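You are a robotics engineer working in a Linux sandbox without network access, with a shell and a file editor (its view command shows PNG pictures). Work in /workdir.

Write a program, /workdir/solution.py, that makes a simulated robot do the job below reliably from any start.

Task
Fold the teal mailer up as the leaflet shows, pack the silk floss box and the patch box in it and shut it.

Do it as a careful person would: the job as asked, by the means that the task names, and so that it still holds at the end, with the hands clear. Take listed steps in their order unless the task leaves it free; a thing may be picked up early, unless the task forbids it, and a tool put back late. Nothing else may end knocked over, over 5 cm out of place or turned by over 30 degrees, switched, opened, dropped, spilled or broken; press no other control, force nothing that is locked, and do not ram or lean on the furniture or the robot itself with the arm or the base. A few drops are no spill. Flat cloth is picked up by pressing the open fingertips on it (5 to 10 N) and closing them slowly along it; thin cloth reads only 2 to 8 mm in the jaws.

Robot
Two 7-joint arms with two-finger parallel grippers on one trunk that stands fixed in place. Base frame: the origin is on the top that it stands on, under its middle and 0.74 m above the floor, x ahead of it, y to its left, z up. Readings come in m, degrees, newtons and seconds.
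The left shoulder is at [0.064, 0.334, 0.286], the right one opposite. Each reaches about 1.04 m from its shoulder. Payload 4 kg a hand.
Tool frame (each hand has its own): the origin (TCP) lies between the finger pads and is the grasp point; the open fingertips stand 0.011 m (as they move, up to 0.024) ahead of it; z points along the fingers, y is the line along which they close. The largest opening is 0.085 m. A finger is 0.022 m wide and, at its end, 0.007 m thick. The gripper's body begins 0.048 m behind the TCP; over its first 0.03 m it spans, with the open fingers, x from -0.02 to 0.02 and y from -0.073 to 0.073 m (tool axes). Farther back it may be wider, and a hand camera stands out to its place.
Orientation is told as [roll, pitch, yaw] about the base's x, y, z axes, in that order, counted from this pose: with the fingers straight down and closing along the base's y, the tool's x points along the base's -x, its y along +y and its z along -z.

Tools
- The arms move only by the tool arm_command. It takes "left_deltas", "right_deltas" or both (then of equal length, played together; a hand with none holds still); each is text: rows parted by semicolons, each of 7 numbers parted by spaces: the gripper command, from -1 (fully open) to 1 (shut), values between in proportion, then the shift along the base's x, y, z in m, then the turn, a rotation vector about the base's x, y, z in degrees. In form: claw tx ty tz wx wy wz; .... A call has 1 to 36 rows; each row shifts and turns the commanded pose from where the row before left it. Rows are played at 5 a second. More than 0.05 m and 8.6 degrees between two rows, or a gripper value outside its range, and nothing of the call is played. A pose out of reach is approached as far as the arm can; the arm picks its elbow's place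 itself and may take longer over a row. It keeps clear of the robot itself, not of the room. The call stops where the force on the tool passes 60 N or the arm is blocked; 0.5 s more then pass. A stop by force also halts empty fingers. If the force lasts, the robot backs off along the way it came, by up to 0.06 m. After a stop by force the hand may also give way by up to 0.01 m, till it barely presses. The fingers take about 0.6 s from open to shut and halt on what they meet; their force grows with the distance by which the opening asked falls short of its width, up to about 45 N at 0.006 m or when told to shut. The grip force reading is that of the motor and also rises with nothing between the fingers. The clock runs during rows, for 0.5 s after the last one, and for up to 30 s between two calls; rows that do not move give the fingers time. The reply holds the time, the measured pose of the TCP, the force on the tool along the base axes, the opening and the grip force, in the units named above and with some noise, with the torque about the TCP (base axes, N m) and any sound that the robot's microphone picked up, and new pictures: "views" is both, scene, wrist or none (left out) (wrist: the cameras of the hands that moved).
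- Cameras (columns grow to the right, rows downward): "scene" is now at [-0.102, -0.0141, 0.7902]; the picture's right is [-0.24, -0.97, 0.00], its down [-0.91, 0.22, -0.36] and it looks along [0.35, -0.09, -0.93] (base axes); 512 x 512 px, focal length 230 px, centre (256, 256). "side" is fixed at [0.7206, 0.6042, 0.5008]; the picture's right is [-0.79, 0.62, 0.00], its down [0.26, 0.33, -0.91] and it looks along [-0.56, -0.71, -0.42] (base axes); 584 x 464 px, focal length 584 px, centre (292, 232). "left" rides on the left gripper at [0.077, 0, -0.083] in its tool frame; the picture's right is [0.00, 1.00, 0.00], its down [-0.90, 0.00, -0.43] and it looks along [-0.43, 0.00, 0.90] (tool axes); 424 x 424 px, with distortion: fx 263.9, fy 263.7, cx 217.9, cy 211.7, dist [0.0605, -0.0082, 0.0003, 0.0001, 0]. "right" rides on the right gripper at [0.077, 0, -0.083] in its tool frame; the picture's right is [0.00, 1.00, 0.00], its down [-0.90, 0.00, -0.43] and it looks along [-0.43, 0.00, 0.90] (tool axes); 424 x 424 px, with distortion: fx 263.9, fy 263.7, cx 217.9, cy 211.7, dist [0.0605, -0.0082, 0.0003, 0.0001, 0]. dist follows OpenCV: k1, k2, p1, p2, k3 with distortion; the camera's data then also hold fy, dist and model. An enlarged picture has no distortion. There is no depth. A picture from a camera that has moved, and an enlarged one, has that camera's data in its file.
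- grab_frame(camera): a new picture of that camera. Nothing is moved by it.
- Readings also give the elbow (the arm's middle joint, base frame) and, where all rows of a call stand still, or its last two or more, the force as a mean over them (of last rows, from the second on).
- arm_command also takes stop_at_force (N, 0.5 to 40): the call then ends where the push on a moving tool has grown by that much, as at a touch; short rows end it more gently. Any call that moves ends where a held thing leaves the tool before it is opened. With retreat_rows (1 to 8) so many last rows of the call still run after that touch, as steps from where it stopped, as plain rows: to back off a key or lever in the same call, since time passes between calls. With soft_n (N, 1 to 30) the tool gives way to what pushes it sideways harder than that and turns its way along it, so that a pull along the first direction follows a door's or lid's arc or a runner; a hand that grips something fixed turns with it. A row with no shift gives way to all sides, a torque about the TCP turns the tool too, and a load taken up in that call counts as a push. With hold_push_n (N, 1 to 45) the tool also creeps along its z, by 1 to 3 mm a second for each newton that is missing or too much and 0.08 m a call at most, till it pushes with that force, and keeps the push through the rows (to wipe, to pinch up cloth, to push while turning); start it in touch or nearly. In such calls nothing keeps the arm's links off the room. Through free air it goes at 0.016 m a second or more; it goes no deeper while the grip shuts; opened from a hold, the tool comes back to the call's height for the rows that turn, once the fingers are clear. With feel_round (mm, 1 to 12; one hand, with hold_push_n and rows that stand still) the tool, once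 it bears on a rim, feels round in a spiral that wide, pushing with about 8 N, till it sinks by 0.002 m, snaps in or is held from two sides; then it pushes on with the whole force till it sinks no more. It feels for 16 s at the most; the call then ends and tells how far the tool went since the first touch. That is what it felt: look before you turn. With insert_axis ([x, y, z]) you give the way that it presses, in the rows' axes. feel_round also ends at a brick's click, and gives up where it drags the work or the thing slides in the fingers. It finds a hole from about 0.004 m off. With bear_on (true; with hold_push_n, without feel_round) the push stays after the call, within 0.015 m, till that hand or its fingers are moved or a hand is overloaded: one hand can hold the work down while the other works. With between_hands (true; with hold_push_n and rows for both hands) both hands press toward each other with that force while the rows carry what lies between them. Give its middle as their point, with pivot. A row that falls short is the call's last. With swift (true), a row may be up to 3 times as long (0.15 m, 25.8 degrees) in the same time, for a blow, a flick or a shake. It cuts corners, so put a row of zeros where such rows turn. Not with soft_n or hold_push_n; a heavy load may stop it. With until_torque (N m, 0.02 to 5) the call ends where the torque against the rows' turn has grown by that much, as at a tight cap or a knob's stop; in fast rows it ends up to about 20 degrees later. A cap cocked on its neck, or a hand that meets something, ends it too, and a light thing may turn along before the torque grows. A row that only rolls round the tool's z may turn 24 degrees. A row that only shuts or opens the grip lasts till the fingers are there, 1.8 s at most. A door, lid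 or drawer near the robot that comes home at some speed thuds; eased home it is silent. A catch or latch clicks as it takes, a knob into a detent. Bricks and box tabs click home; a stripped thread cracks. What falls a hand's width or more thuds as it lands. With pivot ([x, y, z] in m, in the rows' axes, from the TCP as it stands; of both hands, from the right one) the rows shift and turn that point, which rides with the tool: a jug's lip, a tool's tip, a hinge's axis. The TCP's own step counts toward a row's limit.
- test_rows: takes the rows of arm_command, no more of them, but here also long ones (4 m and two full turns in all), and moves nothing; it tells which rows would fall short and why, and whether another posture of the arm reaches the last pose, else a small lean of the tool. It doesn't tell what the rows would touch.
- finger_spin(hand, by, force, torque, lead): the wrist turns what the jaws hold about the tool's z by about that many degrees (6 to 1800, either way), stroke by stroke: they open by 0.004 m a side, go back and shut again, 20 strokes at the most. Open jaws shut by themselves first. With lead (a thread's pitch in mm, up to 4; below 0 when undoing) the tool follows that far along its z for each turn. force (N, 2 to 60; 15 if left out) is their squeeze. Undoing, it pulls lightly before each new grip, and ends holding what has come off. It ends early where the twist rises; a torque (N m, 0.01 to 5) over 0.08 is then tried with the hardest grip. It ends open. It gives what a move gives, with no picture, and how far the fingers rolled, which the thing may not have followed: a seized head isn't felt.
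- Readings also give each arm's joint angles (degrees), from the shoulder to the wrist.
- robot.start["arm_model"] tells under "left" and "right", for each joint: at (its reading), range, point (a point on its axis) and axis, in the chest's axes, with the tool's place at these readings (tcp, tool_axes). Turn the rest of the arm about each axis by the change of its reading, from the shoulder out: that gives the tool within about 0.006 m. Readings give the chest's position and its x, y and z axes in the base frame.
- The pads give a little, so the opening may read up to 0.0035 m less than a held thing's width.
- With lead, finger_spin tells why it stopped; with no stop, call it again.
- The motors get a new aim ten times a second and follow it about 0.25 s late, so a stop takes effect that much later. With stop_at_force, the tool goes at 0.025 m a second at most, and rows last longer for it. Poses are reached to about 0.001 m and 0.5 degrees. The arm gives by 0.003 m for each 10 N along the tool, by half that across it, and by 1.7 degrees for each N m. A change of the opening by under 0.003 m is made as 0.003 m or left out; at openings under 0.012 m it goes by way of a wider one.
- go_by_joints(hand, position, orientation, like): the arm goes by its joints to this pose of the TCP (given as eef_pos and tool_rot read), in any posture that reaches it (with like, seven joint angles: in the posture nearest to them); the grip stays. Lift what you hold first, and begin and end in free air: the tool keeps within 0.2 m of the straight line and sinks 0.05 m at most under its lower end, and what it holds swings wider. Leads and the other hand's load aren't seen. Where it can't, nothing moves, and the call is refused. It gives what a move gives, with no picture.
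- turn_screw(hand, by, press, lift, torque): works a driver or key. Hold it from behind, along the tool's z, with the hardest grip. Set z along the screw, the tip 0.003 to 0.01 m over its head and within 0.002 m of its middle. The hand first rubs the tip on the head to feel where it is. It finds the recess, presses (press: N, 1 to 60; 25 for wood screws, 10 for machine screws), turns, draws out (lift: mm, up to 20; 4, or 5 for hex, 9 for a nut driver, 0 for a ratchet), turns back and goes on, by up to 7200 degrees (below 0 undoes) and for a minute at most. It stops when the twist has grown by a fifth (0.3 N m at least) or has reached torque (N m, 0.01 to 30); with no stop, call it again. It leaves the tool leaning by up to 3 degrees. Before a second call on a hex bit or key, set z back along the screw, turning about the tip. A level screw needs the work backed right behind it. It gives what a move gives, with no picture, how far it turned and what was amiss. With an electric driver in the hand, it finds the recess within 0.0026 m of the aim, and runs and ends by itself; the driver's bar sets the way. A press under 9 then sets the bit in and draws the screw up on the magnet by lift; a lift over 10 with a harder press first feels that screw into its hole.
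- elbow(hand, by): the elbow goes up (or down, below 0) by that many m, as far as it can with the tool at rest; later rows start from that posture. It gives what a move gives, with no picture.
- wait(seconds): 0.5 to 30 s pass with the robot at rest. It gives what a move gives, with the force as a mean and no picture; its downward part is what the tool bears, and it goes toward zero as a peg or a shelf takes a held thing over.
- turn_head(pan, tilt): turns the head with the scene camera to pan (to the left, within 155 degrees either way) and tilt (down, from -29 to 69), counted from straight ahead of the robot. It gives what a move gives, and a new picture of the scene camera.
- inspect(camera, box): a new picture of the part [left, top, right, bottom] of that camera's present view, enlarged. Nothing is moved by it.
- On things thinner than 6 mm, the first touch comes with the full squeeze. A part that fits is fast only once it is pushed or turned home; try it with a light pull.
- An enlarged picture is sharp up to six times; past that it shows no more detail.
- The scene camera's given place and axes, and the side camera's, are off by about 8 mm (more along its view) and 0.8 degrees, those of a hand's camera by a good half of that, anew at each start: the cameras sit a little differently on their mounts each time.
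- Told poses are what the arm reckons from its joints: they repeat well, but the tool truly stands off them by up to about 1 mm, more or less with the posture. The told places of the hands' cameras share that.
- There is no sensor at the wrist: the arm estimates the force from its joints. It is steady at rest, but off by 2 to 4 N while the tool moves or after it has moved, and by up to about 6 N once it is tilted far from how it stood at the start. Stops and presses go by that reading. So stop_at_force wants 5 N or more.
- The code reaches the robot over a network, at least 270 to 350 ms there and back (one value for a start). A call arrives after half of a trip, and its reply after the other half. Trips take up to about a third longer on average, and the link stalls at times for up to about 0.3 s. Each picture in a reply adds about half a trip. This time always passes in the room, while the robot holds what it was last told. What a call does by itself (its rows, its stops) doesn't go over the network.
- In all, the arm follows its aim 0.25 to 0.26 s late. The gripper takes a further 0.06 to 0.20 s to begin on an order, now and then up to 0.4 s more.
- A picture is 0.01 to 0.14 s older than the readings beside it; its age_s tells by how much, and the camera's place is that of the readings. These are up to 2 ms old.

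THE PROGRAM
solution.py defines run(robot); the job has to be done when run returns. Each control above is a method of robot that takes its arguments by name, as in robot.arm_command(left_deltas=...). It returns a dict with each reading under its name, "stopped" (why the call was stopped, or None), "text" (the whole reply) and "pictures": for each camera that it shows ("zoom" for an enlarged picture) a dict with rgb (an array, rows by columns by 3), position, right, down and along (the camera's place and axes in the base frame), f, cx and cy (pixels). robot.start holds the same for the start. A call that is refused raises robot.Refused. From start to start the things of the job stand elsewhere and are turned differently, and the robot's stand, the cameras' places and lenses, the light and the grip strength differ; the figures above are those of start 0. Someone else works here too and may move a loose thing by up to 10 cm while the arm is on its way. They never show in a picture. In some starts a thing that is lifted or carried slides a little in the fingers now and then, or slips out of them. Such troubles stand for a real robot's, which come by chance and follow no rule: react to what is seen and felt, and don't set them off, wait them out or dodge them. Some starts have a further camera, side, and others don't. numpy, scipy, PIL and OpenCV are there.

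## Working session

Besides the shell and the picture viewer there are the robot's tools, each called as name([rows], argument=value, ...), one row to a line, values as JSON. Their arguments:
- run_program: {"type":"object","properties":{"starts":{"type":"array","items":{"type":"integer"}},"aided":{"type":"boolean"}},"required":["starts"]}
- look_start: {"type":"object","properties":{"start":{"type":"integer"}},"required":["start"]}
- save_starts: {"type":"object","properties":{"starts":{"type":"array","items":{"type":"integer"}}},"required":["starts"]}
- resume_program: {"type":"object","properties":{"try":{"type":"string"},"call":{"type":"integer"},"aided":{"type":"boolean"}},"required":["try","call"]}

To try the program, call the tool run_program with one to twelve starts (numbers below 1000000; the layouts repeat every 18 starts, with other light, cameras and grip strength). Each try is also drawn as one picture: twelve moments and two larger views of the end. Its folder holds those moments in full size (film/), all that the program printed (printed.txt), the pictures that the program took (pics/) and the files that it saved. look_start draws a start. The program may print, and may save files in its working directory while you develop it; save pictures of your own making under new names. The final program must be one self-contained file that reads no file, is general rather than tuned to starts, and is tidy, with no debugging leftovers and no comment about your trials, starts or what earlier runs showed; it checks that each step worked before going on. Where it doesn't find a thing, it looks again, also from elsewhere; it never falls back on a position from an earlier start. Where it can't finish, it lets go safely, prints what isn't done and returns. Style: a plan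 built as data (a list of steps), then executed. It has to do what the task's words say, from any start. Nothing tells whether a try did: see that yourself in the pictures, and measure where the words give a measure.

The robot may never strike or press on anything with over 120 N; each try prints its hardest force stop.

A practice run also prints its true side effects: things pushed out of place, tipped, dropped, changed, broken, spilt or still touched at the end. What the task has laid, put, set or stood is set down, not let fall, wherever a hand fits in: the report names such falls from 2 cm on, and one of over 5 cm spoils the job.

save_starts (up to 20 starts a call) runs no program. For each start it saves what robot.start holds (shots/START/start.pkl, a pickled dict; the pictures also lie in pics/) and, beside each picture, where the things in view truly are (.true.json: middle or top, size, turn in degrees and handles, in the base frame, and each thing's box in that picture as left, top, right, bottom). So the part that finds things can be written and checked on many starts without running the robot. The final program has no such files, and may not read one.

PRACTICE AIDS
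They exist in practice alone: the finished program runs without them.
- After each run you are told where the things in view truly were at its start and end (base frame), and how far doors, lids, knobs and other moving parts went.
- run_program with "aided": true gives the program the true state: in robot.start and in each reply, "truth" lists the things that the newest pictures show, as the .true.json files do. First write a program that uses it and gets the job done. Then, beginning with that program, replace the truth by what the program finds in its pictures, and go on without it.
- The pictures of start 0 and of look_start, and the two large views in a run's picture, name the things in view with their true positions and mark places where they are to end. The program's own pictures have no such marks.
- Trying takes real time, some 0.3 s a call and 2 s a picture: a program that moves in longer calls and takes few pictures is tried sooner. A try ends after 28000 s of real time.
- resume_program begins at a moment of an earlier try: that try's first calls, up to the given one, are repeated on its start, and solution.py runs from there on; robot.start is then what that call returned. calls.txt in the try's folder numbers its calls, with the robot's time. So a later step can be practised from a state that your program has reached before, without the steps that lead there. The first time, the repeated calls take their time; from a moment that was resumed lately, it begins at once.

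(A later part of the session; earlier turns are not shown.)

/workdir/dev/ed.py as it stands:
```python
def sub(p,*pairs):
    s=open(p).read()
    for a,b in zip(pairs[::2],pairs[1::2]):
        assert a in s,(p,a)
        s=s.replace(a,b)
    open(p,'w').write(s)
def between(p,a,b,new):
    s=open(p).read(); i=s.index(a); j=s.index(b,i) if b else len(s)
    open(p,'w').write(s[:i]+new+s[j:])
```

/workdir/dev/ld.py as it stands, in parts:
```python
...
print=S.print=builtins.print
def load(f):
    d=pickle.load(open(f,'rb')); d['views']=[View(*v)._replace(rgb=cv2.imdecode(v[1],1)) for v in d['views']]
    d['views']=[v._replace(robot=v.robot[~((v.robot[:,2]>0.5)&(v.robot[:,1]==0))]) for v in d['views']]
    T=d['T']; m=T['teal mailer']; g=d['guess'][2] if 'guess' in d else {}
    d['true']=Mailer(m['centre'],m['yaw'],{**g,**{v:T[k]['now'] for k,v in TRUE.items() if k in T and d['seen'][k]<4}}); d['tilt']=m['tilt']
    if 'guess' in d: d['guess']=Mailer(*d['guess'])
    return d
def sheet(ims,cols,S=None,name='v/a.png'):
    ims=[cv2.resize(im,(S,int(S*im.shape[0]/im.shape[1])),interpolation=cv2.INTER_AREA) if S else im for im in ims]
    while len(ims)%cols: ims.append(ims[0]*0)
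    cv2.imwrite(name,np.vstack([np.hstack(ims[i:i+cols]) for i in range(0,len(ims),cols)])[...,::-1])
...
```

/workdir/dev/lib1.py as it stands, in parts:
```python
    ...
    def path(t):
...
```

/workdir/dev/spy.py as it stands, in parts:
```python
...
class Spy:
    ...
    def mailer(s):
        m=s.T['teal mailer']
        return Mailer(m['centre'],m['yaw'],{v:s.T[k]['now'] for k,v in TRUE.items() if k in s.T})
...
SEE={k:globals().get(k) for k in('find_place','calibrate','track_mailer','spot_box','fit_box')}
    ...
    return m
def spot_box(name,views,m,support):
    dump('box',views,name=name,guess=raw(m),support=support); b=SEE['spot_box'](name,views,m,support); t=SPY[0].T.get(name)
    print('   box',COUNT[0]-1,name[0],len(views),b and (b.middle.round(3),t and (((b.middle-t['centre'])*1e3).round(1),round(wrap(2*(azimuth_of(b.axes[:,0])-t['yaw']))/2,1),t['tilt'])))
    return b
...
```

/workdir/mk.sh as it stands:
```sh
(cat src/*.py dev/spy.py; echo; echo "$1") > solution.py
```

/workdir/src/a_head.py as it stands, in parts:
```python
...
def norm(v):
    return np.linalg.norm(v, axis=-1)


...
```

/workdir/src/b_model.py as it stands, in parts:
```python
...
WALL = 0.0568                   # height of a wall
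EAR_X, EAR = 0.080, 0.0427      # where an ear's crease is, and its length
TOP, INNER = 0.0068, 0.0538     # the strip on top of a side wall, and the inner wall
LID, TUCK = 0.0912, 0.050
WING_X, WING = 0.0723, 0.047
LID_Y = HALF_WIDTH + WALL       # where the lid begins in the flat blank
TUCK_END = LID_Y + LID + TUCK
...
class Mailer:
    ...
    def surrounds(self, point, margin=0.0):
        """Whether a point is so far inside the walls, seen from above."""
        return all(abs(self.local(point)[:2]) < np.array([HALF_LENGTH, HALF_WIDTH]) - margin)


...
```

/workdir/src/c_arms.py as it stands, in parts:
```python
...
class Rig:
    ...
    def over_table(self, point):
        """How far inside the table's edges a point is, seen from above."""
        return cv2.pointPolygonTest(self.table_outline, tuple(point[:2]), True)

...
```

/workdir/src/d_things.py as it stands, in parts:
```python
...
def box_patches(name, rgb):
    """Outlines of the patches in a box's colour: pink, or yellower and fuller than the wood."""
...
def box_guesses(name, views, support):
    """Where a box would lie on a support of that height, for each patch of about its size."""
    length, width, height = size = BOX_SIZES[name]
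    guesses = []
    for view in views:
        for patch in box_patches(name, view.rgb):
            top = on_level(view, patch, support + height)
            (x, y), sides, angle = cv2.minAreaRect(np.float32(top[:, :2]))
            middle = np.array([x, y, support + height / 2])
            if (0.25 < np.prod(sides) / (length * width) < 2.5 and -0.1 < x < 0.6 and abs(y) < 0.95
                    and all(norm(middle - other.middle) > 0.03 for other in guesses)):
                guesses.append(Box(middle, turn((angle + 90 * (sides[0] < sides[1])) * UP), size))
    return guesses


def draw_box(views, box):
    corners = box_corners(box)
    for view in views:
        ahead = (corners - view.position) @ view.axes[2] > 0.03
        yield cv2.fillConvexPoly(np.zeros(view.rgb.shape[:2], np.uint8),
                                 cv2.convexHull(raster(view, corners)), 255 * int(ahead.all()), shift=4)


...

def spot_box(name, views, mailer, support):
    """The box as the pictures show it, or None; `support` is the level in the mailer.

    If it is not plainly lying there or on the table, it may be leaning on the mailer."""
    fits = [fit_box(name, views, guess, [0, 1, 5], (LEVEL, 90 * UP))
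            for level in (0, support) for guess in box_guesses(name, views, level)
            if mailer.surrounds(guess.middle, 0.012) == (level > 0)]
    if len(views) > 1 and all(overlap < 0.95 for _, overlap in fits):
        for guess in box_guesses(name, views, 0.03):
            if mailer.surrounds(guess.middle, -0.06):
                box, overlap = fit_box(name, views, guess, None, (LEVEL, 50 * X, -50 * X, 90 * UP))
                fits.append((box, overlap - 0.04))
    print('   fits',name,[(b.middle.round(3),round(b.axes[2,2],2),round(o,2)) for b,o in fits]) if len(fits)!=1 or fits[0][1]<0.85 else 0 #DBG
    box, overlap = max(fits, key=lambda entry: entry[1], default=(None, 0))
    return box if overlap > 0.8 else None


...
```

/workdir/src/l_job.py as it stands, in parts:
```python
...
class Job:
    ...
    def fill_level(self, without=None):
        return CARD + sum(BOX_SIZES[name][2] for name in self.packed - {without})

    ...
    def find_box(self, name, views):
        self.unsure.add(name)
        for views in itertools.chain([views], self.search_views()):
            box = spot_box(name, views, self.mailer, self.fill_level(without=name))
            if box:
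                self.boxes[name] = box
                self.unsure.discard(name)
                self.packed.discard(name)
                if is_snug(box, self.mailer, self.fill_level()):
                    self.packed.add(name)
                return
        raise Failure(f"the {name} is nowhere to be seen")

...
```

```bash
cd /workdir; cut -c1-200 runs/101_start48/log.txt | head -50
```

```text
   ELBOW 13 left 0.182 [0.17 0.19 0.67] [0.33 0.27 0.6 ] [ 15.  41. -69.  79.  23.  83. 126.] [ 0.29 -0.07  0.29] [-0.26 -0.08 -0.96] roll 159 slack 36
   RAISED left [0.1732 0.1909 0.6666] [0.2221, 0.2261, 0.66]
   ELBOW 18 right 0.119 [ 0.14 -0.21  0.68] [ 0.24 -0.26  0.66] [ 22.  28. -52.  88.  17.  89. -11.] [ 0.26 -0.03  0.28] [-0.15 -0.22 -0.96] roll -9 slack 31
   RAISED right [ 0.1393 -0.2117  0.6817] [0.2029, -0.2488, 0.6729]
   ELBOW 21 right 0.191 [ 0.14 -0.26  0.69] [ 0.29 -0.36  0.64] [ -6.  35. -77.  94.  21.  86. 132.] [ 0.29 -0.08  0.28] [-0.25 -0.06 -0.97] roll -166 slack 35
   RAISED right [ 0.1435 -0.2566  0.6917] [0.1672, -0.279, 0.6899]
cal 7 err [0.4 0.7] 0.2  [-0.4  -2.6  -4.1   0.37  0.1  -0.1 ] [ 3.8  -2.3  -8.2  -0.39 -0.21  0.02] [-0.2   2.5  -5.3   0.02  0.09  0.43]
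   fits silk floss box [(array([ 0.176, -0.561,  0.008]), np.float64(1.0), np.float64(0.82))]
   box 1 s 3 (array([ 0.176, -0.561,  0.008]), (array([0.3, 1.9, 0. ]), np.float64(-1.0), 0))
   fits patch box [(array([ 0.093, -0.314,  0.008]), np.float64(1.0), np.float64(0.84))]
   box 2 p 3 (array([ 0.093, -0.314,  0.008]), (array([ 3.6, -6.3,  0. ]), np.float64(9.8), 0))
[28 219s] surveyed:  | [ 0.161 -0.067] -121 err [0.4 0.7] 0.2  
== clear the patch box out of the way 28
slide left [-0.47 -0.47 -0.74] [ 0.5 -0.8  0.2] [ 0.1239 -0.2998  0.0185] [ 0.1396 -0.2972  0.008 ]
   ELBOW 30 left 0.078 [0.22 0.07 0.58] [0.28 0.11 0.57] [ 45.  48. -21.  94. -44.  38.  42.] [ 0.18 -0.25  0.11] [-0.48 -0.48 -0.74] roll 53 slack 36
   RAISED left [0.2188 0.0716 0.5778] [0.2649, 0.1001, 0.5729]
[33 242s] slid:  | [0.161, -0.068, 0.002] -121  lag [ 2.  -0.4  2.4] gap 0.0000
   box 4 p 3 (array([ 0.135, -0.29 ,  0.008]), (array([-0.1,  1.5,  0. ]), np.float64(1.5), 0))
[39 252s] done:  | [ 0.162 -0.067] -121 err [0.5 0.9] 0.2  
== clear the patch box out of the way 39
   box 5 p 1 (array([ 0.133, -0.293,  0.008]), (array([-1.9, -0.8,  0. ]), np.float64(-0.0), 0))
box patch box left [-0.36 -0.1  -0.93] [-0.36 -0.11 -0.93] [0.1939 0.4841 0.0096]
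   held 6 [12. -0.  0.] [0. 0. 0.] 0.51 true (array([ -9.6,   0.2, -13.8]), 49, 0)
trouble with the step 'clear the patch box out of the way': the patch box sits badly in the hand
   UNTWIST left [  3.  -3.  46. 108.   2.  74.  43.] [-45.  -1.   0. 107.  -0.  74.  45.] [-44.  -1.   2. 107.  -0.  74.  45.] [-0.0008 -0.0016  0.001 ] [-0.2 -0.2  0.1]
   box 8 p 3 (array([ 0.136, -0.291,  0.008]), (array([-0.2,  1.1,  0. ]), np.float64(1.3), 0))
[61 318s] done:  | [ 0.162 -0.067] -121 err [0.5 1. ] 0.2  
== clear the patch box out of the way 61
   ELBOW 63 left 0.076 [0.17 0.01 0.54] [0.24 0.03 0.52] [ 59.  56. -26.  63.  -1.  64. -90.] [ 0.16 -0.28  0.11] [-0.36 -0.1  -0.93] roll -76 slack 43
   RAISED left [0.1745 0.0124 0.5374] [0.1781, 0.014, 0.5372]
   box 9 p 1 (array([ 0.134, -0.293,  0.008]), (array([-1.9, -1.3,  0. ]), np.float64(0.1), 0))
box patch box left [-0.36 -0.1  -0.93] [-0.36 -0.11 -0.93] [0.1939 0.4841 0.0096]
   ! 70 ['stopped in row 6 (left hand): the held thing left the tool; the commanded pose is now the measured one']
trouble with the step 'clear the patch box out of the way': the left hand was stopped: stopped in row 6 (left hand): the held thing left the tool; the commanded pose is now the measured one
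   box 11 p 3 (array([-0.124,  0.355,  0.008]), (array([-338.8, -127.5,    0. ]), np.float64(-63.5), 0))
[77 362s] done:  | [ 0.162 -0.067] -121 err [0.6 1.1] 0.2  
== slide the blank within reach of both hands 77
PLACE 12 [ 0.1616 -0.0669] -121 (array([ 0.1621, -0.0705]), -120, 'err [ 1.1 -2.5] 0.6 ')
   ELBOW 82 left 0.119 [0.1  0.04 0.58] [0.22 0.05 0.56] [ 62.  50. -32. 101.  16.  49.  16.] [ 0.06 -0.07  0.03] [-0.21  0.22 -0.95] roll 43 slack 37
   ELBOW 83 left 0.117 [0.1  0.06 0.61] [0.21 0.08 0.58] [ 61.  45. -34.  98.  14.  56.  16.] [ 0.06 -0.07  0.08] [-0.22  0.22 -0.95] roll 41 slack 44
PUSH left False 0.1227 0.0487 -0.159 -0.987 0.17 13.0 -13.0 0.16155945579591002 -0.06689529791645528 -120.77041949162806 0.153 0.035 -159
[88 397s] done:  | [ 0.141 -0.004] -147 err [1.  0.2] -0.1  
== slide the blank within reach of both hands 88
PUSH left True 0.0 0.055 -0.5 -0.866 0.114 0.0 0.0 0.14103523363127024 -0.0038050976958995796 -147.1106600273468 0.137 0.076 -147
[97 416s] done:  | [0.137 0.061] -145 err [0.6 0.1] 0.5  
== slide the blank within reach of both hands 97
PUSH left True 0.0 0.055 -0.707 -0.707 0.114 18.0 0.0 0.13664439762889682 0.061056825209704076 -145.49785768931645 0.151 0.14 -145
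[106 433s] done:  | [0.147 0.141] -144 err [ 1.1 -0.9] -0.2  
the mailer is folded, packed and shut
```

```bash
cd /workdir; cat dev/t10.py; cat dev/ld.py; ls runs/101_start48
```

```text
from ld import *
run=sys.argv[1]; ims=[]
keep=[]
E0=S.Evidence
class E(E0):
    def __init__(s,*a): E0.__init__(s,*a); keep.append(s)
S.Evidence=E
for k in sys.argv[2:]:
    d=load(glob.glob('runs/%s/d%03d*.pkl'%(run,int(k)))[0]); t=d['T'][d['name']]; b=Box(np.array(t['centre']),turn(t['yaw']*UP),BOX_SIZES[d['name']])
    keep.clear(); f,o=SEE['fit_box'](d['name'],d['views'],b,[0,1,5]); print(k,f.middle-b.middle,o)
    for e,dr in zip(keep,draw_box(d['views'],f)):
        im=np.dstack([dr,e.seen,e.seen]); im[e.hidden>0]//=2; im[e.hidden>0,2]+=90
        c=project(e.view,b.middle).astype(int); r=int(e.view.f*0.09/norm(b.middle-e.view.position))
        cut=lambda a: cv2.getRectSubPix(a,(2*r,2*r),tuple(c.tolist()))
        if 0<c.min() and c.max()<len(im): ims+=[cut((255*(e.view.rgb/255.)**0.7).astype(np.uint8)),cut(im)]
sheet(ims,6,220)
import sys,glob,pickle; sys.path.insert(0,'.'); sys.path.insert(0,'dev')
import solution as S, builtins
from solution import *
print=S.print=builtins.print
def load(f):
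    d=pickle.load(open(f,'rb')); d['views']=[View(*v)._replace(rgb=cv2.imdecode(v[1],1)) for v in d['views']]
    d['views']=[v._replace(robot=v.robot[~((v.robot[:,2]>0.5)&(v.robot[:,1]==0))]) for v in d['views']]
    T=d['T']; m=T['teal mailer']; g=d['guess'][2] if 'guess' in d else {}
    d['true']=Mailer(m['centre'],m['yaw'],{**g,**{v:T[k]['now'] for k,v in TRUE.items() if k in T and d['seen'][k]<4}}); d['tilt']=m['tilt']
    if 'guess' in d: d['guess']=Mailer(*d['guess'])
    return d
def sheet(ims,cols,S=None,name='v/a.png'):
    ims=[cv2.resize(im,(S,int(S*im.shape[0]/im.shape[1])),interpolation=cv2.INTER_AREA) if S else im for im in ims]
    while len(ims)%cols: ims.append(ims[0]*0)
    cv2.imwrite(name,np.vstack([np.hstack(ims[i:i+cols]) for i in range(0,len(ims),cols)])[...,::-1])
def overlay(views,m,boxes=()):
    ims=[]
    for v,dr in zip(views,draw_mailer(views,m)):
        e=mailer_evidence(v,m,boxes); im=np.dstack([dr,e.seen,e.seen]); im[e.hidden>0]//=2; im[e.hidden>0,2]+=90; ims.append(im)
    return ims
def fixed(f):
    d=load(f); err=pickle.load(open(f.rsplit('/',1)[0]+'/err.pkl','rb'))
    if d.get('errors') is None: d['views']=[corrected(v,err[v.camera]) for v in d['views']]
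    return d
calls.txt
d000_cal.pkl
d001_box.pkl
d002_box.pkl
d003_track.pkl
d004_box.pkl
d005_box.pkl
d006_held.pkl
d007_track.pkl
d008_box.pkl
d009_box.pkl
d010_track.pkl
d011_box.pkl
d012_place.pkl
d013_track.pkl
d014_track.pkl
d015_track.pkl
err.pkl
film
film.png
log.txt
pics
printed.txt
solution.py
table.pkl
```

```bash
cd /workdir; cat > dev/t15.py <<'E'
from ld import *
d=load(glob.glob('runs/%s/d%03d*.pkl'%(sys.argv[1],int(sys.argv[2])))[0])
name=d['name']; b=SEE['spot_box'](name,d['views'],d['guess'],d['support']); print(b, d['T'][name], d['seen'][name])
ims=[]
for v,dr in zip(d['views'],draw_box(d['views'],b) if b else [None]*3):
    im=(255*(v.rgb/255.)**0.7).astype(np.uint8).copy()
    for p in box_patches(name,v.rgb): cv2.polylines(im,[p],True,(0,255,0),1)
    if b: cv2.drawContours(im,cv2.findContours(dr,cv2.RETR_EXTERNAL,cv2.CHAIN_APPROX_SIMPLE)[0],-1,(255,0,0),1)
    ims.append(im)
sheet(ims,3,420)
E
python3 dev/t15.py 101_start48 11
```

```text
Box(middle=array([-0.1238,  0.3555,  0.008 ]), axes=array([[-0.7372, -0.6757,  0.    ],
       [ 0.6757, -0.7372,  0.    ],
       [ 0.    ,  0.    ,  1.    ]]), size=(0.085, 0.052, 0.016)) {'name': 'patch box', 'centre': [0.215, 0.483, 0.008], 'size': [0.085, 0.052, 0.016], 'yaw': -159.0, 'tilt': 0, 'foot_top_z': [0.0, 0.016]} 0
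```

View /workdir/v/a.png

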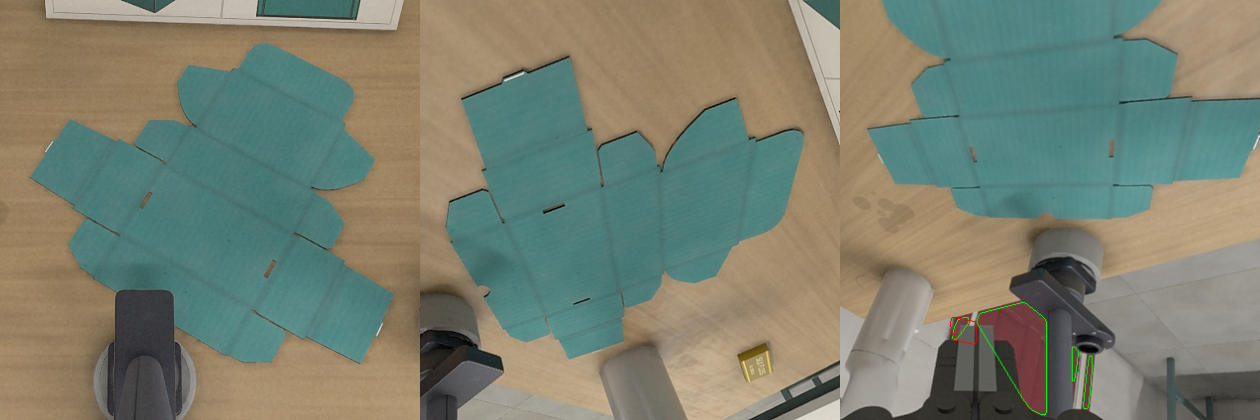

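```bash
cd /workdir; cat dev/t12.py; cat > dev/t16.py <<'E'
from ld import *
S.print=lambda *a:None
keep=[]
E0=S.Evidence
class E(E0):
    def __init__(s,*a): E0.__init__(s,*a); keep.append(s)
S.Evidence=E
out=[]
for f in sorted(sum((glob.glob('runs/%s*/d*box.pkl'%r) for r in sys.argv[1:]),[])):
    d=load(f); name=d['name']; b=SEE['spot_box'](name,d['views'],d['guess'],d['support'])
    if not b: continue
    keep.clear(); SEE['fit_box'](name,d['views'],b,[0])
    sh=[((e.seen>0)&(dr>0)).sum()/max(1,(dr>0).sum()) for e,dr in zip(keep,draw_box(d['views'],b))]
    t=d['T'].get(name); err=norm(b.middle-t['centre']) if t else -1
    out.append((max(sh),len(sh),err,f))
for o in sorted(out)[:15]: print('%.2f %d %.3f %s'%o)
print(len(out)); print([ (round(o[2],3),o[3]) for o in out if o[2]>0.008])
E
timeout 560 python3 dev/t16.py 101 096 087
```

```text
from ld import *
S.print=lambda *a:None
S.fit_box=SEE['fit_box']
fs=sorted(glob.glob('runs/08[78]*/d*box.pkl')+glob.glob('runs/09[4-9]*/d*box.pkl'))
E={n:[] for n in BOX_SIZES}
for f in fs[int(sys.argv[1])::2]:
    d=load(f); n=d['name']; t=d['T'].get(n)
    b=SEE['spot_box'](n,d['views'],d['guess'],d['support'])
    fresh=t and d['seen'][n]<len(d['views'])
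    if b and t:
        e=norm(b.middle-t['centre'])*1e3; E[n].append(e)
        if e>8: print(f[5:-8],n[0],len(d['views']),'err',round(e),'fresh',fresh)
    elif fresh: print(f[5:-8],n[0],len(d['views']),'missed',t['centre'])
for n in E: print(n,len(E[n]),np.percentile(E[n],[50,90,100]).round(1))
0.34 1 0.005 runs/096_start48/d014_box.pkl
0.35 3 0.362 runs/101_start48/d011_box.pkl
0.37 3 0.003 runs/087_start15/d003_box.pkl
0.42 1 0.006 runs/096_start48/d016_box.pkl
0.43 3 0.007 runs/101_start48/d002_box.pkl
0.44 3 0.003 runs/096_start48/d012_box.pkl
0.47 3 0.006 runs/096_start48/d010_box.pkl
0.83 3 0.004 runs/087_start21/d004_box.pkl
0.85 3 0.000 runs/087_start2/d044_box.pkl
0.85 3 0.003 runs/096_start46/d046_box.pkl
0.86 3 0.003 runs/087_start15/d049_box.pkl
0.86 3 0.001 runs/087_start21/d051_box.pkl
0.86 3 0.001 runs/096_start36/d041_box.pkl
0.87 3 0.001 runs/087_start8/d053_box.pkl
0.87 3 0.001 runs/096_start37/d045_box.pkl
99
[(np.float64(0.362), 'runs/101_start48/d011_box.pkl')]
```

```bash
cd /workdir; python3 - <<'E'
import sys; sys.path.insert(0,'dev')
from ed import *
sub('src/d_things.py','''            if (0.25 < np.prod(sides) / (length * width) < 2.5 and -0.1 < x < 0.6 and abs(y) < 0.95
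''','''            if (0.25 < np.prod(sides) / (length * width) < 2.5 and x < 0.6 and abs(y) < 0.95
''','''def spot_box(name, views, mailer, support):''','''def spot_box(name, views, mailer, support, over_table):''',
'''            if mailer.surrounds(guess.middle, 0.012) == (level > 0)]
''','''            if over_table(guess.middle) > 0 and mailer.surrounds(guess.middle, 0.012) == (level > 0)]
''')
sub('src/l_job.py','''            box = spot_box(name, views, self.mailer, self.fill_level(without=name))
''','''            box = spot_box(name, views, self.mailer, self.fill_level(without=name),
                           self.rig.over_table)
''')
sub('dev/spy.py','def spot_box(name,views,m,support):','def spot_box(name,views,m,support,ot):',"SEE['spot_box'](name,views,m,support)","SEE['spot_box'](name,views,m,support,ot)")
E
sh mk.sh ""; cat > dev/t17.py <<'E'
from ld import *
for f in sorted(glob.glob('runs/*/table.pkl'))[-22:]:
    o,fu=pickle.load(open(f,'rb')); o=o[:,0]
    xs=np.arange(-0.3,0.8,0.005)
    def span(y):
        i=[x for x in xs if cv2.pointPolygonTest(o,(float(x),y),False)>0]; return (round(i[0],3),round(i[-1],3)) if i else None
    print(f[5:-10],o[:,1].min().round(2),o[:,1].max().round(2),*[np.array(span(y)) for y in (-0.7,-0.35,0,0.35,0.7)])
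d=load('runs/101_start48/d011_box.pkl'); o,_=pickle.load(open('runs/101_start48/table.pkl','rb'))
for g in box_guesses('patch box',d['views'],0): print(g.middle,cv2.pointPolygonTest(o,tuple(g.middle[:2]),True))
E
python3 dev/t17.py
```

```text
087_start21 -0.97 0.42 [-0.07   0.645] [-0.07   0.645] [-0.07   0.645] [-0.07   0.645] None
087_start8 -0.56 0.82 None [-0.07  0.65] [-0.07  0.65] [-0.07  0.63] [-0.07   0.615]
088_start22 -0.75 0.63 [-0.295  0.33 ] [-0.295  0.33 ] [-0.295  0.33 ] [-0.295  0.33 ] None
088_start24 -0.56 0.82 None [-0.295  0.335] [-0.295  0.335] [-0.295  0.33 ] [-0.295  0.325]
088_start27 -0.56 0.82 None [-0.295  0.335] [-0.295  0.335] [-0.295  0.33 ] [-0.235  0.33 ]
088_start28 -0.96 0.43 [-0.245  0.335] [-0.28   0.335] [-0.295  0.335] [-0.295  0.33 ] None
088_start29 -0.56 0.82 None [-0.295  0.33 ] [-0.295  0.33 ] [-0.295  0.33 ] [-0.295  0.325]
088_start30 -0.77 0.61 [-0.065  0.655] [-0.07   0.655] [-0.07  0.65] [-0.07  0.65] None
088_start31 -0.55 0.82 None [-0.295  0.33 ] [-0.29  0.33] [-0.25  0.33] [-0.185  0.33 ]
088_start32 -0.77 0.62 [-0.07   0.655] [-0.07   0.655] [-0.07   0.655] [-0.07  0.65] None
088_start34 -0.5 0.86 None [-0.295  0.28 ] [-0.29  0.28] [-0.27  0.28] [-0.25   0.265]
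088_start35 -0.86 0.52 [-0.07  0.65] [-0.07  0.65] [-0.07  0.64] [-0.07  0.63] None
096_start36 -0.76 0.63 [-0.295  0.33 ] [-0.295  0.33 ] [-0.295  0.33 ] [-0.295  0.33 ] None
096_start37 -0.86 0.52 [-0.27  0.32] [-0.295  0.335] [-0.295  0.33 ] [-0.295  0.33 ] None
096_start41 -0.46 0.92 None [-0.07   0.655] [-0.07  0.65] [-0.07  0.64] [-0.07  0.62]
096_start43 -0.84 0.53 [-0.07   0.645] [-0.07  0.65] [-0.07   0.655] [-0.07   0.655] None
096_start46 -0.88 0.43 [-0.205  0.33 ] [-0.265  0.33 ] [-0.295  0.33 ] [-0.295  0.325] None
096_start48 -0.76 0.62 [-0.07   0.655] [-0.07   0.655] [-0.07   0.655] [-0.07  0.65] None
097_start48 -0.76 0.62 [-0.07   0.655] [-0.07   0.655] [-0.07   0.655] [-0.07  0.65] None
099_start48 -0.76 0.62 [-0.07   0.655] [-0.07   0.655] [-0.07   0.655] [-0.07  0.65] None
100_start48 -0.76 0.62 [-0.07   0.655] [-0.07   0.655] [-0.07   0.655] [-0.07  0.65] None
101_start48 -0.76 0.62 [-0.07   0.655] [-0.07   0.655] [-0.07   0.655] [-0.07  0.65] None
[-0.4453  0.2305  0.008 ] -0.3702925443649292
[-0.3277  0.194   0.008 ] -0.25274813175201416
[-0.0984  0.3437  0.008 ] -0.023354753851890564
```

```bash
cd /workdir; python3 - <<'E'
import sys; sys.path.insert(0,'dev')
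from ed import *
sub('src/d_things.py','''< 2.5 and x < 0.6 and abs(y) < 0.95
''','''< 2.5 and -0.1 < x < 0.6
''')
E
sh mk.sh ""; cat dev/w.py | head -80; grep -n "spot_box" dev/*.py | cut -c1-150
```

```text
from dry import *
def wall(job):
    feet=[(0.295,-0.41),(0.385,-0.17),(0.39,0),(0.385,0.17),(0.295,0.41)]
    job.rig.furniture=joined(*(rod((a[0]+0.38*z+0.02,a[1],z),(b[0]+0.38*z+0.02,b[1],z),0.02) for a,b in zip(feet,feet[1:]) for z in np.arange(0.01,0.27,0.03)))
dry(int(sys.argv[1]),setup=wall if len(sys.argv)>2 else None)
dev/a.py:14:        x=SEE['spot_box'](name,[v],b or Mailer(X,0),CARD)
dev/spy.py:65:SEE={k:globals().get(k) for k in('find_place','calibrate','track_mailer','spot_box','fit_box')}
dev/spy.py:87:def spot_box(name,views,m,support,ot):
dev/spy.py:88:    dump('box',views,name=name,guess=raw(m),support=support); b=SEE['spot_box'](name,views,m,support,ot); t=SPY[0].T.get(name)
dev/t12.py:8:    b=SEE['spot_box'](n,d['views'],d['guess'],d['support'])
dev/t15.py:3:name=d['name']; b=SEE['spot_box'](name,d['views'],d['guess'],d['support']); print(b, d['T'][name], d['seen'][name])
dev/t16.py:10:    d=load(f); name=d['name']; b=SEE['spot_box'](name,d['views'],d['guess'],d['support'])
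dev/t4.py:3:    d=load(f); S.print=lambda *a:None; b=SEE['spot_box'](d['name'],d['views'],d['guess'],d['support']); t=d['T'].get(d['name'])
```

```bash
cd /workdir; cat src/e_wall.py src/f_carry.py src/g_front.py src/h_side.py src/i_lid.py
```

```text
# ---------------------------------------------------------------- the back wall

BLANK_PLACES = [Mailer([x, -s * 0.14, 0], s * slant - 90)
                for x, slant in ((0.149, 53), (0.141, 55), (0.157, 50)) for s in SIDES]


def tuck_flap(mailer):
    """The flat tuck flap, and the spots at which the lid can be held down beside it."""
    return (Flap(mailer.at(0, LID_Y + LID), mailer.y, TUCK),
            [mailer.at(0, y, CARD) for y in (0.15, 0.12, 0.17)])


def lift_tuck(job):
    flick(job, "tuck", *tuck_flap(job.mailer))


def back_flap(mailer):
    far = end_ahead(mailer)
    return (Flap(mailer.at(0, HALF_WIDTH), mailer.y, WALL),
            [mailer.at(far * x, y, CARD)
             for x, y in ((0.12, -0.03), (0.17, -0.025), (0.13, 0), (0.175, 0))])


def lid_swing_path(mailer, flap, aside):
    """Swing lid and back wall up by the tuck flap; the tip slides outward, or the lid buckles."""
    path = []
    for t in (0, 5, 10, *range(15, 126, 10)):
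        give = min(t, 13)
        folds = {"back": mailer.folds["back"] * (1 - t / 125) + t, "lid": mailer.folds["lid"] + give,
                 "tuck": max(mailer.folds["tuck"], 20) + 0.7 * give}
        edge = mailer.folded(folds).on("tuck", 0, TUCK_END, -CARD / 2) - flap.crease
        path.append(bearing_pose(flap, np.array([edge @ mailer.y, edge[2]]), sum(folds.values()),
                                 np.interp(t, (0, 10, 125), (0.012, 0.028, 0.014)), 25, aside))
    return from_outside(flap, path)


def back_wall_states(mailer):
    return [mailer.folded({"back": angle}) for angle in (20, 90, 105, 120, 135, 150)]


def lid_swing_options(mailer):
    flap, spots = back_flap(mailer)
    return (((lid_swing_path(mailer, flap, aside), spots) for aside in asides(flap)),
            back_wall_states(mailer))


def swing_lid_up(job):
    with holding(job, *lid_swing_options(job.mailer)) as (side, path):
        job.rig.move(side, path, 0.025)
        dbg(job,'peak',side) #DBG
        job.rig.move(side, path[-2:7:-1], 0.04)
        job.rig.withdraw(side, 0.02 * job.mailer.y + 0.04 * UP)
        job.expect({"back": 61})


def back_sweep_options(mailer, start):
    flap, spots = back_flap(mailer)
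    return (((sweep_path(flap, start, aside, 35), spots) for aside in asides(flap)),
            back_wall_states(mailer))


def crease_back_wall(job):
    crease_wall(job, "back", *back_sweep_options(job.mailer, job.mailer.folds["back"] - 5))


def back_wall_has_room(job, place):
    """Whether the lid can swing up with the blank at a place, and both hands can do their parts."""
    rig, blank = job.rig, Mailer(place.middle, place.yaw)
    swing = joined(*(blank.folded({"back": angle}).spheres() for angle in range(10, 151, 10)))
    return (clearance(swing, rig.fixtures()) > 0.004
            and max(outline[:, 0].max() for outline in blank.outlines().values()) < 0.38
            and all(pair_up(rig, *options) for options in (
                flick_options(blank, *tuck_flap(blank)), lid_swing_options(blank),
                back_sweep_options(blank, 55))))


# ---------------------------------------------------------------- drawing the mailer by its lid

def work_places(*places):
    """For each end of the mailer, the places (x, y, slant) with that end ahead, best first."""
    return {s: [Mailer([x, s * y, 0], 90 - s * slant) for x, y, slant in places] for s in SIDES}


SIDE_PLACES = work_places((0.19, -0.03, 30), (0.18, -0.08, 6), (0.18, -0.06, 18))
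LID_PLACES = work_places((0.19, 0.06, 30), (0.18, 0.06, 22), (0.2, 0.06, 34))


def pinch_pose(mailer, name, x, y, facing, gap, slant=0):
    """The hand astride a panel, from its free edge, with the fingertips at its point (x, y)."""
    R = mailer.placings[name][0]
    normal, inward = facing * R[:, 2], -turn(slant * R[:, 2]) @ R @ PANELS[name].outward
    return tip_at(mailer.on(name, x, y), np.c_[cross(normal, inward), normal, inward], gap)


def mailer_room(job, mailer):
    """How well the mailer keeps off the robot and the furniture."""
    reach = max(outline[:, 0].max() for outline in mailer.outlines().values())
    return min(clearance(mailer.spheres(), job.rig.fixtures()), 0.385 - reach)


def mailer_route(job, goal, straighter):
    """Places on the way to a goal, for the mailer to pass the post as widely as it can."""
    mailer, spin = job.mailer, wrap(goal.yaw - job.mailer.yaw)
    way = goal.middle - mailer.middle
    shares = np.linspace(0, 1, int(max(abs(spin) / 8, norm(way) / 0.02)) + 3)
    routes = [[mailer.moved(mailer.middle + k ** delay * way + bulge * sin(180 * k) * X,
                            mailer.yaw + k * spin)
               .folded({"back": np.interp(k, (0, 1), (mailer.folds["back"], 93)),
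                        "tuck": mailer.folds["tuck"] - (1 - k) * straighter}) for k in shares]
              for delay in (1, 2, 4) for bulge in (0, 0.02, -0.02)]
    return max(routes, key=lambda route: min(0.015, *(mailer_room(job, m) for m in route[1:-1])))


def draw_to(job, goal):
    """Take the standing lid by its tuck flap and slide the mailer to a place."""
    rig, routes = job.rig, [mailer_route(job, goal, straighter) for straighter in (0, 15)]
    busy = sorted(HANDS, key=lambda side: norm(rig.arms[side].pose.p - job.mailer.middle))
    for slant, route, side, facing in itertools.product((0, 12, -12, 24, -24), routes, busy, SIDES):
        grip = partial(pinch_pose, name="tuck", x=0, y=TUCK_END - 0.025, facing=facing, slant=slant)
        path = [grip(mailer, gap=0) for mailer in route]
        before, after = (grip(mailer, gap=0.06) for mailer in (route[0], route[-1]))
        above = backed_off(before, 0.05)
        if can_follow(rig, side, [above] + path):
            print('draw',side,slant,round(min(mailer_room(job,m) for m in route),3)) #DBG
            rig.make_room(side, path, job.things())
            rig.go(side, above, job.things())
            job.confirm_mailer()
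            job.unsure |= {name for name, box in job.boxes.items()
                           if job.mailer.surrounds(box.middle, -0.08)} - job.packed
            rig.move(side, [before, path[0], path[0], path[0]])
            rig.move(side, [shifted(pose, 0.005 * UP) for pose in path] + path[-1:], 0.015)
            rig.withdraw(side, after.p - path[-1].p, after.gap)
            rig.withdraw(side, -0.05 * after.R[:, 2])
            job.mailer = route[-1]
            return
    raise NoRoom("no hand can draw the mailer to its place")


def bring_to(job, place, slack):
    """Draw the mailer to a place by its lid, or push it toward there while the lid lies flat."""
    for allowed in (slack, 0.016, 0.016):
        if not job.mailer.is_at(place, allowed):
            (draw_to if job.mailer.folds["back"] > 40 else push_once)(job, place)
            job.look()


def right_back_wall(job):
    draw_to(job, job.mailer)


def right_front_wall(job):
    """Pinching the front wall in an upright hand stands it up straight."""
    rig, mailer = job.rig, job.mailer
    leaning = mailer.on("front", 0, -HALF_WIDTH - 0.04)
    for side, facing in itertools.product(HANDS, SIDES):
        R = attitude(facing * mailer.x, 4 * mailer.y)
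        around = tip_at(flat(leaning) + 0.022 * UP, R, 0.045)
        shut = tip_at(mailer.at(0, -HALF_WIDTH, 0.02), R)
        above = shifted(around, 0.06 * UP)
        if rig.fits(side, [above, around, shut], alone=True):
            rig.go(side, above, job.things())
            job.confirm_mailer()
            rig.move(side, [around])
            rig.move(side, [shut] * 4)
            rig.withdraw(side, LEVEL, 0.035)
            rig.withdraw(side, 0.06 * UP)
            job.expect({"front": 88})
            return
    raise NoRoom("no hand can reach the front wall")


# ---------------------------------------------------------------- the front wall and the ears

def front_flap(mailer, x):
    return Flap(mailer.at(x, -HALF_WIDTH), -mailer.y, 0.056)


def lift_front_wall(job):
    mailer, s = job.mailer, end_ahead(job.mailer)
    flick(job, "front", front_flap(mailer, s * 0.062),
          [mailer.at(s * along, y, CARD) for along, y in (
              (0.055, 0), (0.055, 0.015), (0.07, 0.028), (0.1, 0), (0.1, 0.015))])


def crease_front_wall(job):
    mailer = job.mailer
    crease_wall(job, "front",
                ((sweep_path(flap, mailer.folds["front"], aside, 30),
                  [mailer.at(s * x, y, CARD) for y in (0.02, 0.028)])
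                 for x in (0.085, 0.105, 0.135, 0.16) for s in SIDES
                 for flap in [front_flap(mailer, s * 0.035)] for aside in asides(flap)[:3]),
                [mailer.folded({"front": angle}) for angle in (60, 90, 120, 150)])


def finger_points(R, gap=0.0, fingers=SIDES):
    """Points along the edges of the fingers, from the point between their tips."""
    backs = np.arange(0, 0.05, 0.004)
    thick = np.interp(backs, (0, 0.017, 0.03, 0.05), (PAD_THICKNESS, 0.007, 0.014, 0.031))
    return np.array([R @ [i * PAD_WIDTH / 2, j * (gap / 2 + out), -back] for i in SIDES
                     for j in fingers for back, out in [(0, 0), *zip(backs, thick)]])


def ear_path(mailer, name, first, last):
    """The shut fingertips push an ear round, till it nearly lies against its wall.

    On the way the hand's attitude goes from `first` to `last`."""
    wall_side, s = 1 if name[0] == "back ear" else -1, name[1]
    path = []
    for t in np.linspace(mailer.folds[name], 170, 15):
        R = turn(turn_between(first, last) * np.clip(t / 110, 0, 1)) @ first
        fingers = finger_points(R) + 0.014 * R[:, 2]
        now = mailer.folded({name: t})
        _, upward, inward = now.placings[name][0].T
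        lead = (fingers[fingers @ upward * wall_side < 0.013] @ inward).max()
        touch = now.on(name, s * (EAR_X + 0.03), wall_side * (HALF_WIDTH + 0.03), -CARD / 2)
        path.append(tip_at(touch - lead * inward + 0.014 * R[:, 2], R))
    behind = shifted(path[0], 0.008 * wall_side * mailer.y)
    return [shifted(behind, 0.03 * s * mailer.x + 0.05 * UP),
            shifted(behind, 0.03 * s * mailer.x), behind] + path


def fold_ear(job, name):
    mailer, s = job.mailer, name[1]
    spots = far_end_spots(mailer, s, (0.11, 0.125))

    def toward(slant):
        return s * cos(slant) * mailer.x - sin(slant) * mailer.y

    if name[0] == "front ear":
        turns = [[attitude(toward(camera), amount * toward(60))] * 2
                 for amount in (0, 12) for camera in (0, 90)]
    else:
        turns = [(attitude(toward(10), 45 * toward(slant)), attitude(toward(80), 22 * toward(70)))
                 for slant in (30, 42, 54)]
    options = ((ear_path(mailer, name, first, last), spots) for first, last in turns)
    with holding(job, options, [mailer]) as (side, path):
        job.rig.move(side, path[:10], 0.015)
        job.rig.move(side, path[10:], 0.008)
        dbg(job,'peak',side) #DBG
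        job.rig.move(side, path[-2:8:-1], 0.015)
        job.rig.withdraw(side, 0.01 * s * mailer.x + 0.06 * UP)
        wall = PANELS[name].parent
        job.expect({name: 86, wall: min(mailer.folds[wall], 75)})


# ---------------------------------------------------------------- the side walls

LID_PARTS = ("lid", "tuck", ("wing", 1), ("wing", -1))


def side_folds(s, outer, top, inner):
    return {("outer", s): outer, ("top", s): top, ("inner", s): inner}


def lift_inner_wall(job, s):
    mailer, y = job.mailer, -0.022
    flick(job, ("inner", s),
          Flap(mailer.at(s * (INNER_X - TOP / 2), y), s * mailer.x, INNER + TOP / 2),
          [mailer.at(s * x, y, CARD) for x in (0.12, 0.11, 0.10)])


def holding_far_end(job, s, paths, distances):
    mailer, spots = job.mailer, far_end_spots(job.mailer, s, distances)
    return holding(job, ((path, spots) for path in paths),
                   [mailer, mailer.folded(side_folds(s, 90, 50, 40))], mailer.spheres(LID_PARTS))


def strip_path(mailer, s, y, aside):
    """The shut fingertips raise the side wall, take it again lower down and wipe over its top.

    Under load they only ever slide toward the free edge; the other way they would stick."""
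    flap = Flap(mailer.at(s * HALF_LENGTH, y), s * mailer.x, WALL)
    path = []
    for outer, give, depth in ((0, 0, 0.013), (4, 12, 0.022), (25, 14, 0.019), (45, 14, 0.015),
                               (62, 14, 0.012), (76, 14, 0.009), (55, 8, 0.011), (28, 0, 0.012)):
        folds = side_folds(s, outer, mailer.folds["top", s] + give / 2, mailer.folds["inner", s] + give)
        edge = mailer.folded(folds).on(("inner", s), s * (INNER_X + INNER), y, -CARD / 2)
        path.append(bearing_pose(flap, np.array([(edge - flap.crease) @ flap.outward, edge[2]]),
                                 sum(folds.values()), depth, 30, aside))
    return from_outside(flap, path) + [
        flap_pose(flap, x - HALF_LENGTH, z, lean, aside) for x, z, lean in (
            (0.170, 0.042, 30), (0.138, 0.042, 30), (0.120, 0.057, 25), (0.100, 0.066, 10),
            (0.083, 0.069, 0), (0.074, 0.067, 0), (0.067, 0.062, 0), (0.063, 0.055, 0))]


def crease_strip(job, s):
    """Crease the strip on top of a side wall; else the inner wall's crease would take all the bend."""
    rig, mailer = job.rig, job.mailer
    paths = (strip_path(mailer, s, y, -aside * mailer.y)
             for aside in (10, 18, 26) for y in (-0.01, -0.02))
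    with holding_far_end(job, s, paths, (0.055, 0.045)) as (side, path):
        rig.move(side, path[:-4], 0.012)
        rig.move(side, path[-4:], 0.005)
        rig.wait(15)
        dbg(job,'held',side) #DBG
        rig.move(side, [path[-4], shifted(path[-6], 0.02 * s * mailer.x)], 0.012)
        job.expect(side_folds(s, 50, 55, 28))


def astride(mailer, s, aside, x, z, gap, lean=0):
    """The hand astride a side wall, with the tip of its outer finger at (x, z)."""
    R = turn(cross(UP, s * mailer.x) * lean) @ attitude(-mailer.y, -aside * mailer.y)
    return standing(mailer.at(s * (x - gap / 2 * cos(lean)), 0, z), R, gap)


def roll_path(mailer, s, aside):
    """The inner finger wipes the inner wall over and down while the outer one backs the wall."""
    return [astride(mailer, s, aside, *place) for place in (
        (0.185, 0.10, 0.045, 20), (0.18, 0.045, 0.045, 20), (0.125, 0.047, 0.045, 20),
        (0.088, 0.045, 0.045, 20), (0.087, 0.03, 0.037, 10), (0.087, 0.005, 0.032),
        (0.086, 0.007, 0.016), (RIM_X, 0.008, 0))]


def roll_side_wall(job, s):
    """Roll the inner wall over the ears and push its tab into the floor."""
    rig, mailer = job.rig, job.mailer
    paths = (roll_path(mailer, s, aside) for aside in (16, 22, 12))
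    with holding_far_end(job, s, paths, (0.11, 0.125)) as (side, path):
        rig.move(side, path[:2], 0.012)
        rig.move(side, path[2:] + path[-1:] * 2, 0.005)
        dbg(job,'squeezed',side) #DBG
        squeezed = rig.measured(side)
        rig.move(side, [squeezed._replace(gap=0.0125)] * 5)
        rig.withdraw(side, LEVEL, 0.03)
        rig.withdraw(side, 0.07 * UP)
        on_top = standing(flat(tip_of(squeezed)) - 0.0015 * s * mailer.x + RIM_Z * UP, squeezed.R)
        rig.move(side, [shifted(on_top, 0.015 * UP)] * 3)
        rig.move(side, [shifted(on_top, -0.008 * UP)] * 2, 0.004)
        dbg(job,'pressed',side) #DBG
        rig.withdraw(side, 0.04 * UP)
        job.expect({(name, s): 90 for name in ("outer", "top", "inner", "front ear", "back ear")})


# ---------------------------------------------------------------- wings, tuck flap and lid

def wing_path(mailer, s, first, last):
    """The shut fingertips push a wing round till it lies against the lid, which gives a little."""
    path = []
    sweep = [(t, 9 * cos(t) - 6 * (t > 150)) for t in np.linspace(mailer.folds["wing", s], 172, 15)]
    for t, lid in sweep + [(174, -17)]:
        R = turn(turn_between(first, last) * np.clip(t / 110, 0, 1)) @ first
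        now = mailer.folded({("wing", s): t, "lid": lid + mailer.folds["lid"]})
        inward, fingers = now.placings["wing", s][0][:, 2], finger_points(R)
        lead = (fingers[fingers @ R[:, 2] > -0.022] @ inward).max()
        path.append(tip_at(now.on(("wing", s), s * 0.107, 0.152, -CARD / 2) - lead * inward, R))
    behind = shifted(path[0], 0.022 * mailer.y)
    return [shifted(behind, 0.06 * UP), behind] + path


def fold_wing(job, s):
    rig, mailer = job.rig, job.mailer

    def toward(slant):
        return s * cos(slant) * mailer.x - sin(slant) * mailer.y

    options = ((wing_path(mailer, s, attitude(toward(0), lean * toward(20)),
                          attitude(toward(90), 38 * toward(slant))), rim_spots(mailer, -s))
               for lean in (8, 18) for slant in (80, 65))
    with holding(job, options, [mailer]) as (side, path):
        rig.move(side, path[:12], 0.012)
        rig.move(side, path[12:], 0.006)
        rig.wait(4)
        dbg(job,'held',side) #DBG
        rig.move(side, path[-2:7:-1], 0.012)
        rig.withdraw(side, 0.015 * s * mailer.x + 0.06 * UP)
        job.expect({("wing", s): 95})


def lid_states(mailer, lid, tuck, count=9):
    """The mailer on its way to these folds of lid and tuck flap."""
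    return [mailer.folded({"lid": a, "tuck": b}) for a, b in
            np.linspace((mailer.folds["lid"], mailer.folds["tuck"]), (lid, tuck), count)]


def crease_tuck(job):
    """Crease the tuck flap, and with it lean the lid back so that a hand fits into the mailer."""
    rig, mailer = job.rig, job.mailer
    states = lid_states(mailer, -76, 115)
    rest = mailer.folded({"lid": -38, "tuck": 58})

    def path_for(facing, slant):
        grip = partial(pinch_pose, name="tuck", x=0, y=TUCK_END - 0.022, facing=facing, slant=slant)
        around = grip(mailer, gap=0.05)
        return [backed_off(around, 0.05), around] + [grip(state, gap=0) for state in states + [rest]]

    options = ((path_for(facing, slant), rim_spots(mailer, end_ahead(mailer)))
               for slant in (0, 12, -12) for facing in SIDES)
    with holding(job, options, states) as (side, path):
        rig.move(side, path[:2] + path[1:2] * 2)
        rig.move(side, path[2:-1], 0.008)
        dbg(job,'peak',side) #DBG
        rig.wait(5)
        rig.move(side, path[-1:], 0.008)
        rig.withdraw(side, LEVEL, 0.04)
        rig.withdraw(side, -0.05 * path[-1].R[:, 2])
        job.mailer = rest
```

```bash
cd /workdir; sed -i '/^from scipy.optimize import least_squares/d' src/a_head.py
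cat > final.sh <<'E'
cat src/*.py | grep -v '#DBG' > solution.py
python3 - <<'P'
import ast,re,collections
s=open('solution.py').read(); t=ast.parse(s)
names=collections.Counter(re.findall(r'[A-Za-z_]\w*',s))
defs=[n.name for n in ast.walk(t) if isinstance(n,(ast.FunctionDef,ast.ClassDef))]+[n.id for n in ast.walk(t) if isinstance(n,ast.Name) and isinstance(n.ctx,ast.Store)]+[a.asname or a.name for n in ast.walk(t) if isinstance(n,(ast.Import,ast.ImportFrom)) for a in n.names]
print('unused',[d for d in set(defs) if names[d]<2])
for f in ast.walk(t):
    if isinstance(f,ast.FunctionDef):
        st={n.id for n in ast.walk(f) if isinstance(n,ast.Name) and isinstance(n.ctx,ast.Store)}|{a.arg for a in f.args.args}
        ld={n.id for n in ast.walk(f) if isinstance(n,ast.Name) and isinstance(n.ctx,ast.Load)}
        if st-ld-{'_','self'}: print(f.name,st-ld-{'_','self'})
L=s.split('\n'); print(len(L),'lines; over 100:',sum(len(l)>100 for l in L),'max',max(map(len,L)))
print([l for l in L if 'print(' in l or 'dbg' in l])
P
E
sh final.sh
```

```text
unused ['run', 'WING', 'EAR']
2341 lines; over 100: 32 max 105
['            print(f"trouble with the step \'{step.what}\': {trouble}")', '        print("the mailer is folded, packed and shut")', '        print(f"stopped: {trouble}; not done: {\', \'.join(dict.fromkeys(undone))}")']
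```

```bash
cd /workdir; python3 - <<'E'
import sys; sys.path.insert(0,'dev')
from ed import *
sub('src/b_model.py',"EAR_X, EAR = 0.080, 0.0427      # where an ear's crease is, and its length\n","EAR_X, WING_X = 0.080, 0.0723   # where the creases of the ears and of the lid's wings are\n","WING_X, WING = 0.0723, 0.047\n","")
E
sh final.sh; awk 'length>100{print FILENAME":"FNR": "$0}' solution.py
```

```text
unused ['run']
2340 lines; over 100: 32 max 105
['            print(f"trouble with the step \'{step.what}\': {trouble}")', '        print("the mailer is folded, packed and shut")', '        print(f"stopped: {trouble}; not done: {\', \'.join(dict.fromkeys(undone))}")']
solution.py:216:         return norm(self.middle - place.middle) + 0.0015 * abs(wrap(self.yaw - place.yaw)) < distance
solution.py:395:         out, upper, forearm = unit(flat(wrist - self.shoulder)), elbow - self.shoulder, wrist - elbow
solution.py:483:             if "out of reach" in reply["text"] and norm(self.measured(side).p - poses[-1].p) > 0.004:
solution.py:506:         self.play(side, [Pose(self.measured(side).p + by, pose.R, pose.gap if gap is None else gap)],
solution.py:548:             a, b = (Pose(pose.p - chance.uniform(0.02, 0.2) * pose.R[:, 2] + chance.normal(0, 0.04, 3),
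solution.py:549:                          turn(chance.normal(0, 12, 3)) @ pose.R, goal.gap) for pose in (start, goal))
solution.py:551:             yield (arm.blend(start, a, (roll, turns[0])) + arm.blend(a, b, turns, chance.random() < 0.5)
solution.py:796:             step = -np.linalg.solve(curvature + 0.01 * np.diag(np.diag(curvature) + 1), slopes @ now)
solution.py:818:             if not any(abs(([a, b] - other.crease) @ other.outward).max() < 1e-5 for other in creases):
solution.py:900:         scores = cv2.filter2D(votes, -1, np.float32(drawing[:141, :141]), borderType=cv2.BORDER_CONSTANT)
solution.py:956:         return blank.moved([*values[:2], 0], values[2]), dict(zip(CAMERAS, values[3:].reshape(-1, 6)))
solution.py:971:     """Hue (0 is red, 1 yellow), saturation and brightness, counted from those of the table's wood."""
solution.py:1018:                                  cv2.convexHull(raster(view, corners)), 255 * int(ahead.all()), shift=4)
solution.py:1033:         evidences.append(Evidence(view, seen, (behind_robot(view) | teal) & (seen == 0), guess.middle))
solution.py:1036:         return Box(guess.middle + guess.axes @ values[:3], guess.axes @ turn(values[3:]), guess.size)
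solution.py:1054:             if over_table(guess.middle) > 0 and mailer.surrounds(guess.middle, 0.012) == (level > 0)]
solution.py:1068:     pixels = np.float32(project(view, np.dstack([*np.meshgrid(xs, ys), np.zeros((len(ys), len(xs)))])))
solution.py:1277:         for side in sorted(HANDS, key=lambda side: -rig.arms[side].sign * (path[0].p - spots[0])[1]):
solution.py:1410:         folds = {"back": mailer.folds["back"] * (1 - t / 125) + t, "lid": mailer.folds["lid"] + give,
solution.py:1654:         folds = side_folds(s, outer, mailer.folds["top", s] + give / 2, mailer.folds["inner", s] + give)
solution.py:1665:     """Crease the strip on top of a side wall; else the inner wall's crease would take all the bend."""
solution.py:1758:         return [backed_off(around, 0.05), around] + [grip(state, gap=0) for state in states + [rest]]
solution.py:1788:     """Ways to take a box that leans, across its width or its thickness, from fairly straight above."""
solution.py:1794:         entry, way_out = np.sort((np.outer(SIDES, half) - along * X) / (pointing @ box.axes + 1e-9), 0)
solution.py:1866:     """The first grip and path to set a box down that one hand can do: (hand, grip, path), or None."""
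solution.py:1938:     slip = job.look_at_held(name, side, held(box, grip, rig.measured(side))) if lies_flat(box, 0) else 0
solution.py:2057:     """The front finger steers the tuck flap behind the front wall; the other one bears on the lid."""
solution.py:2205:         seen = find_place(self.mailer_views(["scene", aside]), self.mailer, self.boxes.values(), 0.7)
solution.py:2238: Step = namedtuple("Step", "what action is_done places tries needs", defaults=([WHERE_IT_IS], 6, None))
solution.py:2265:             Step("lift an inner wall", partial(lift_inner_wall, s=s), folded_to(11, top, inner), places),
solution.py:2293:                 Step("crease the back wall", crease_back_wall, folded_to(76, "back"), blank_places)),
solution.py:2295:                 Step("crease the front wall", crease_front_wall, folded_to(72, "front"), either_side)),
```

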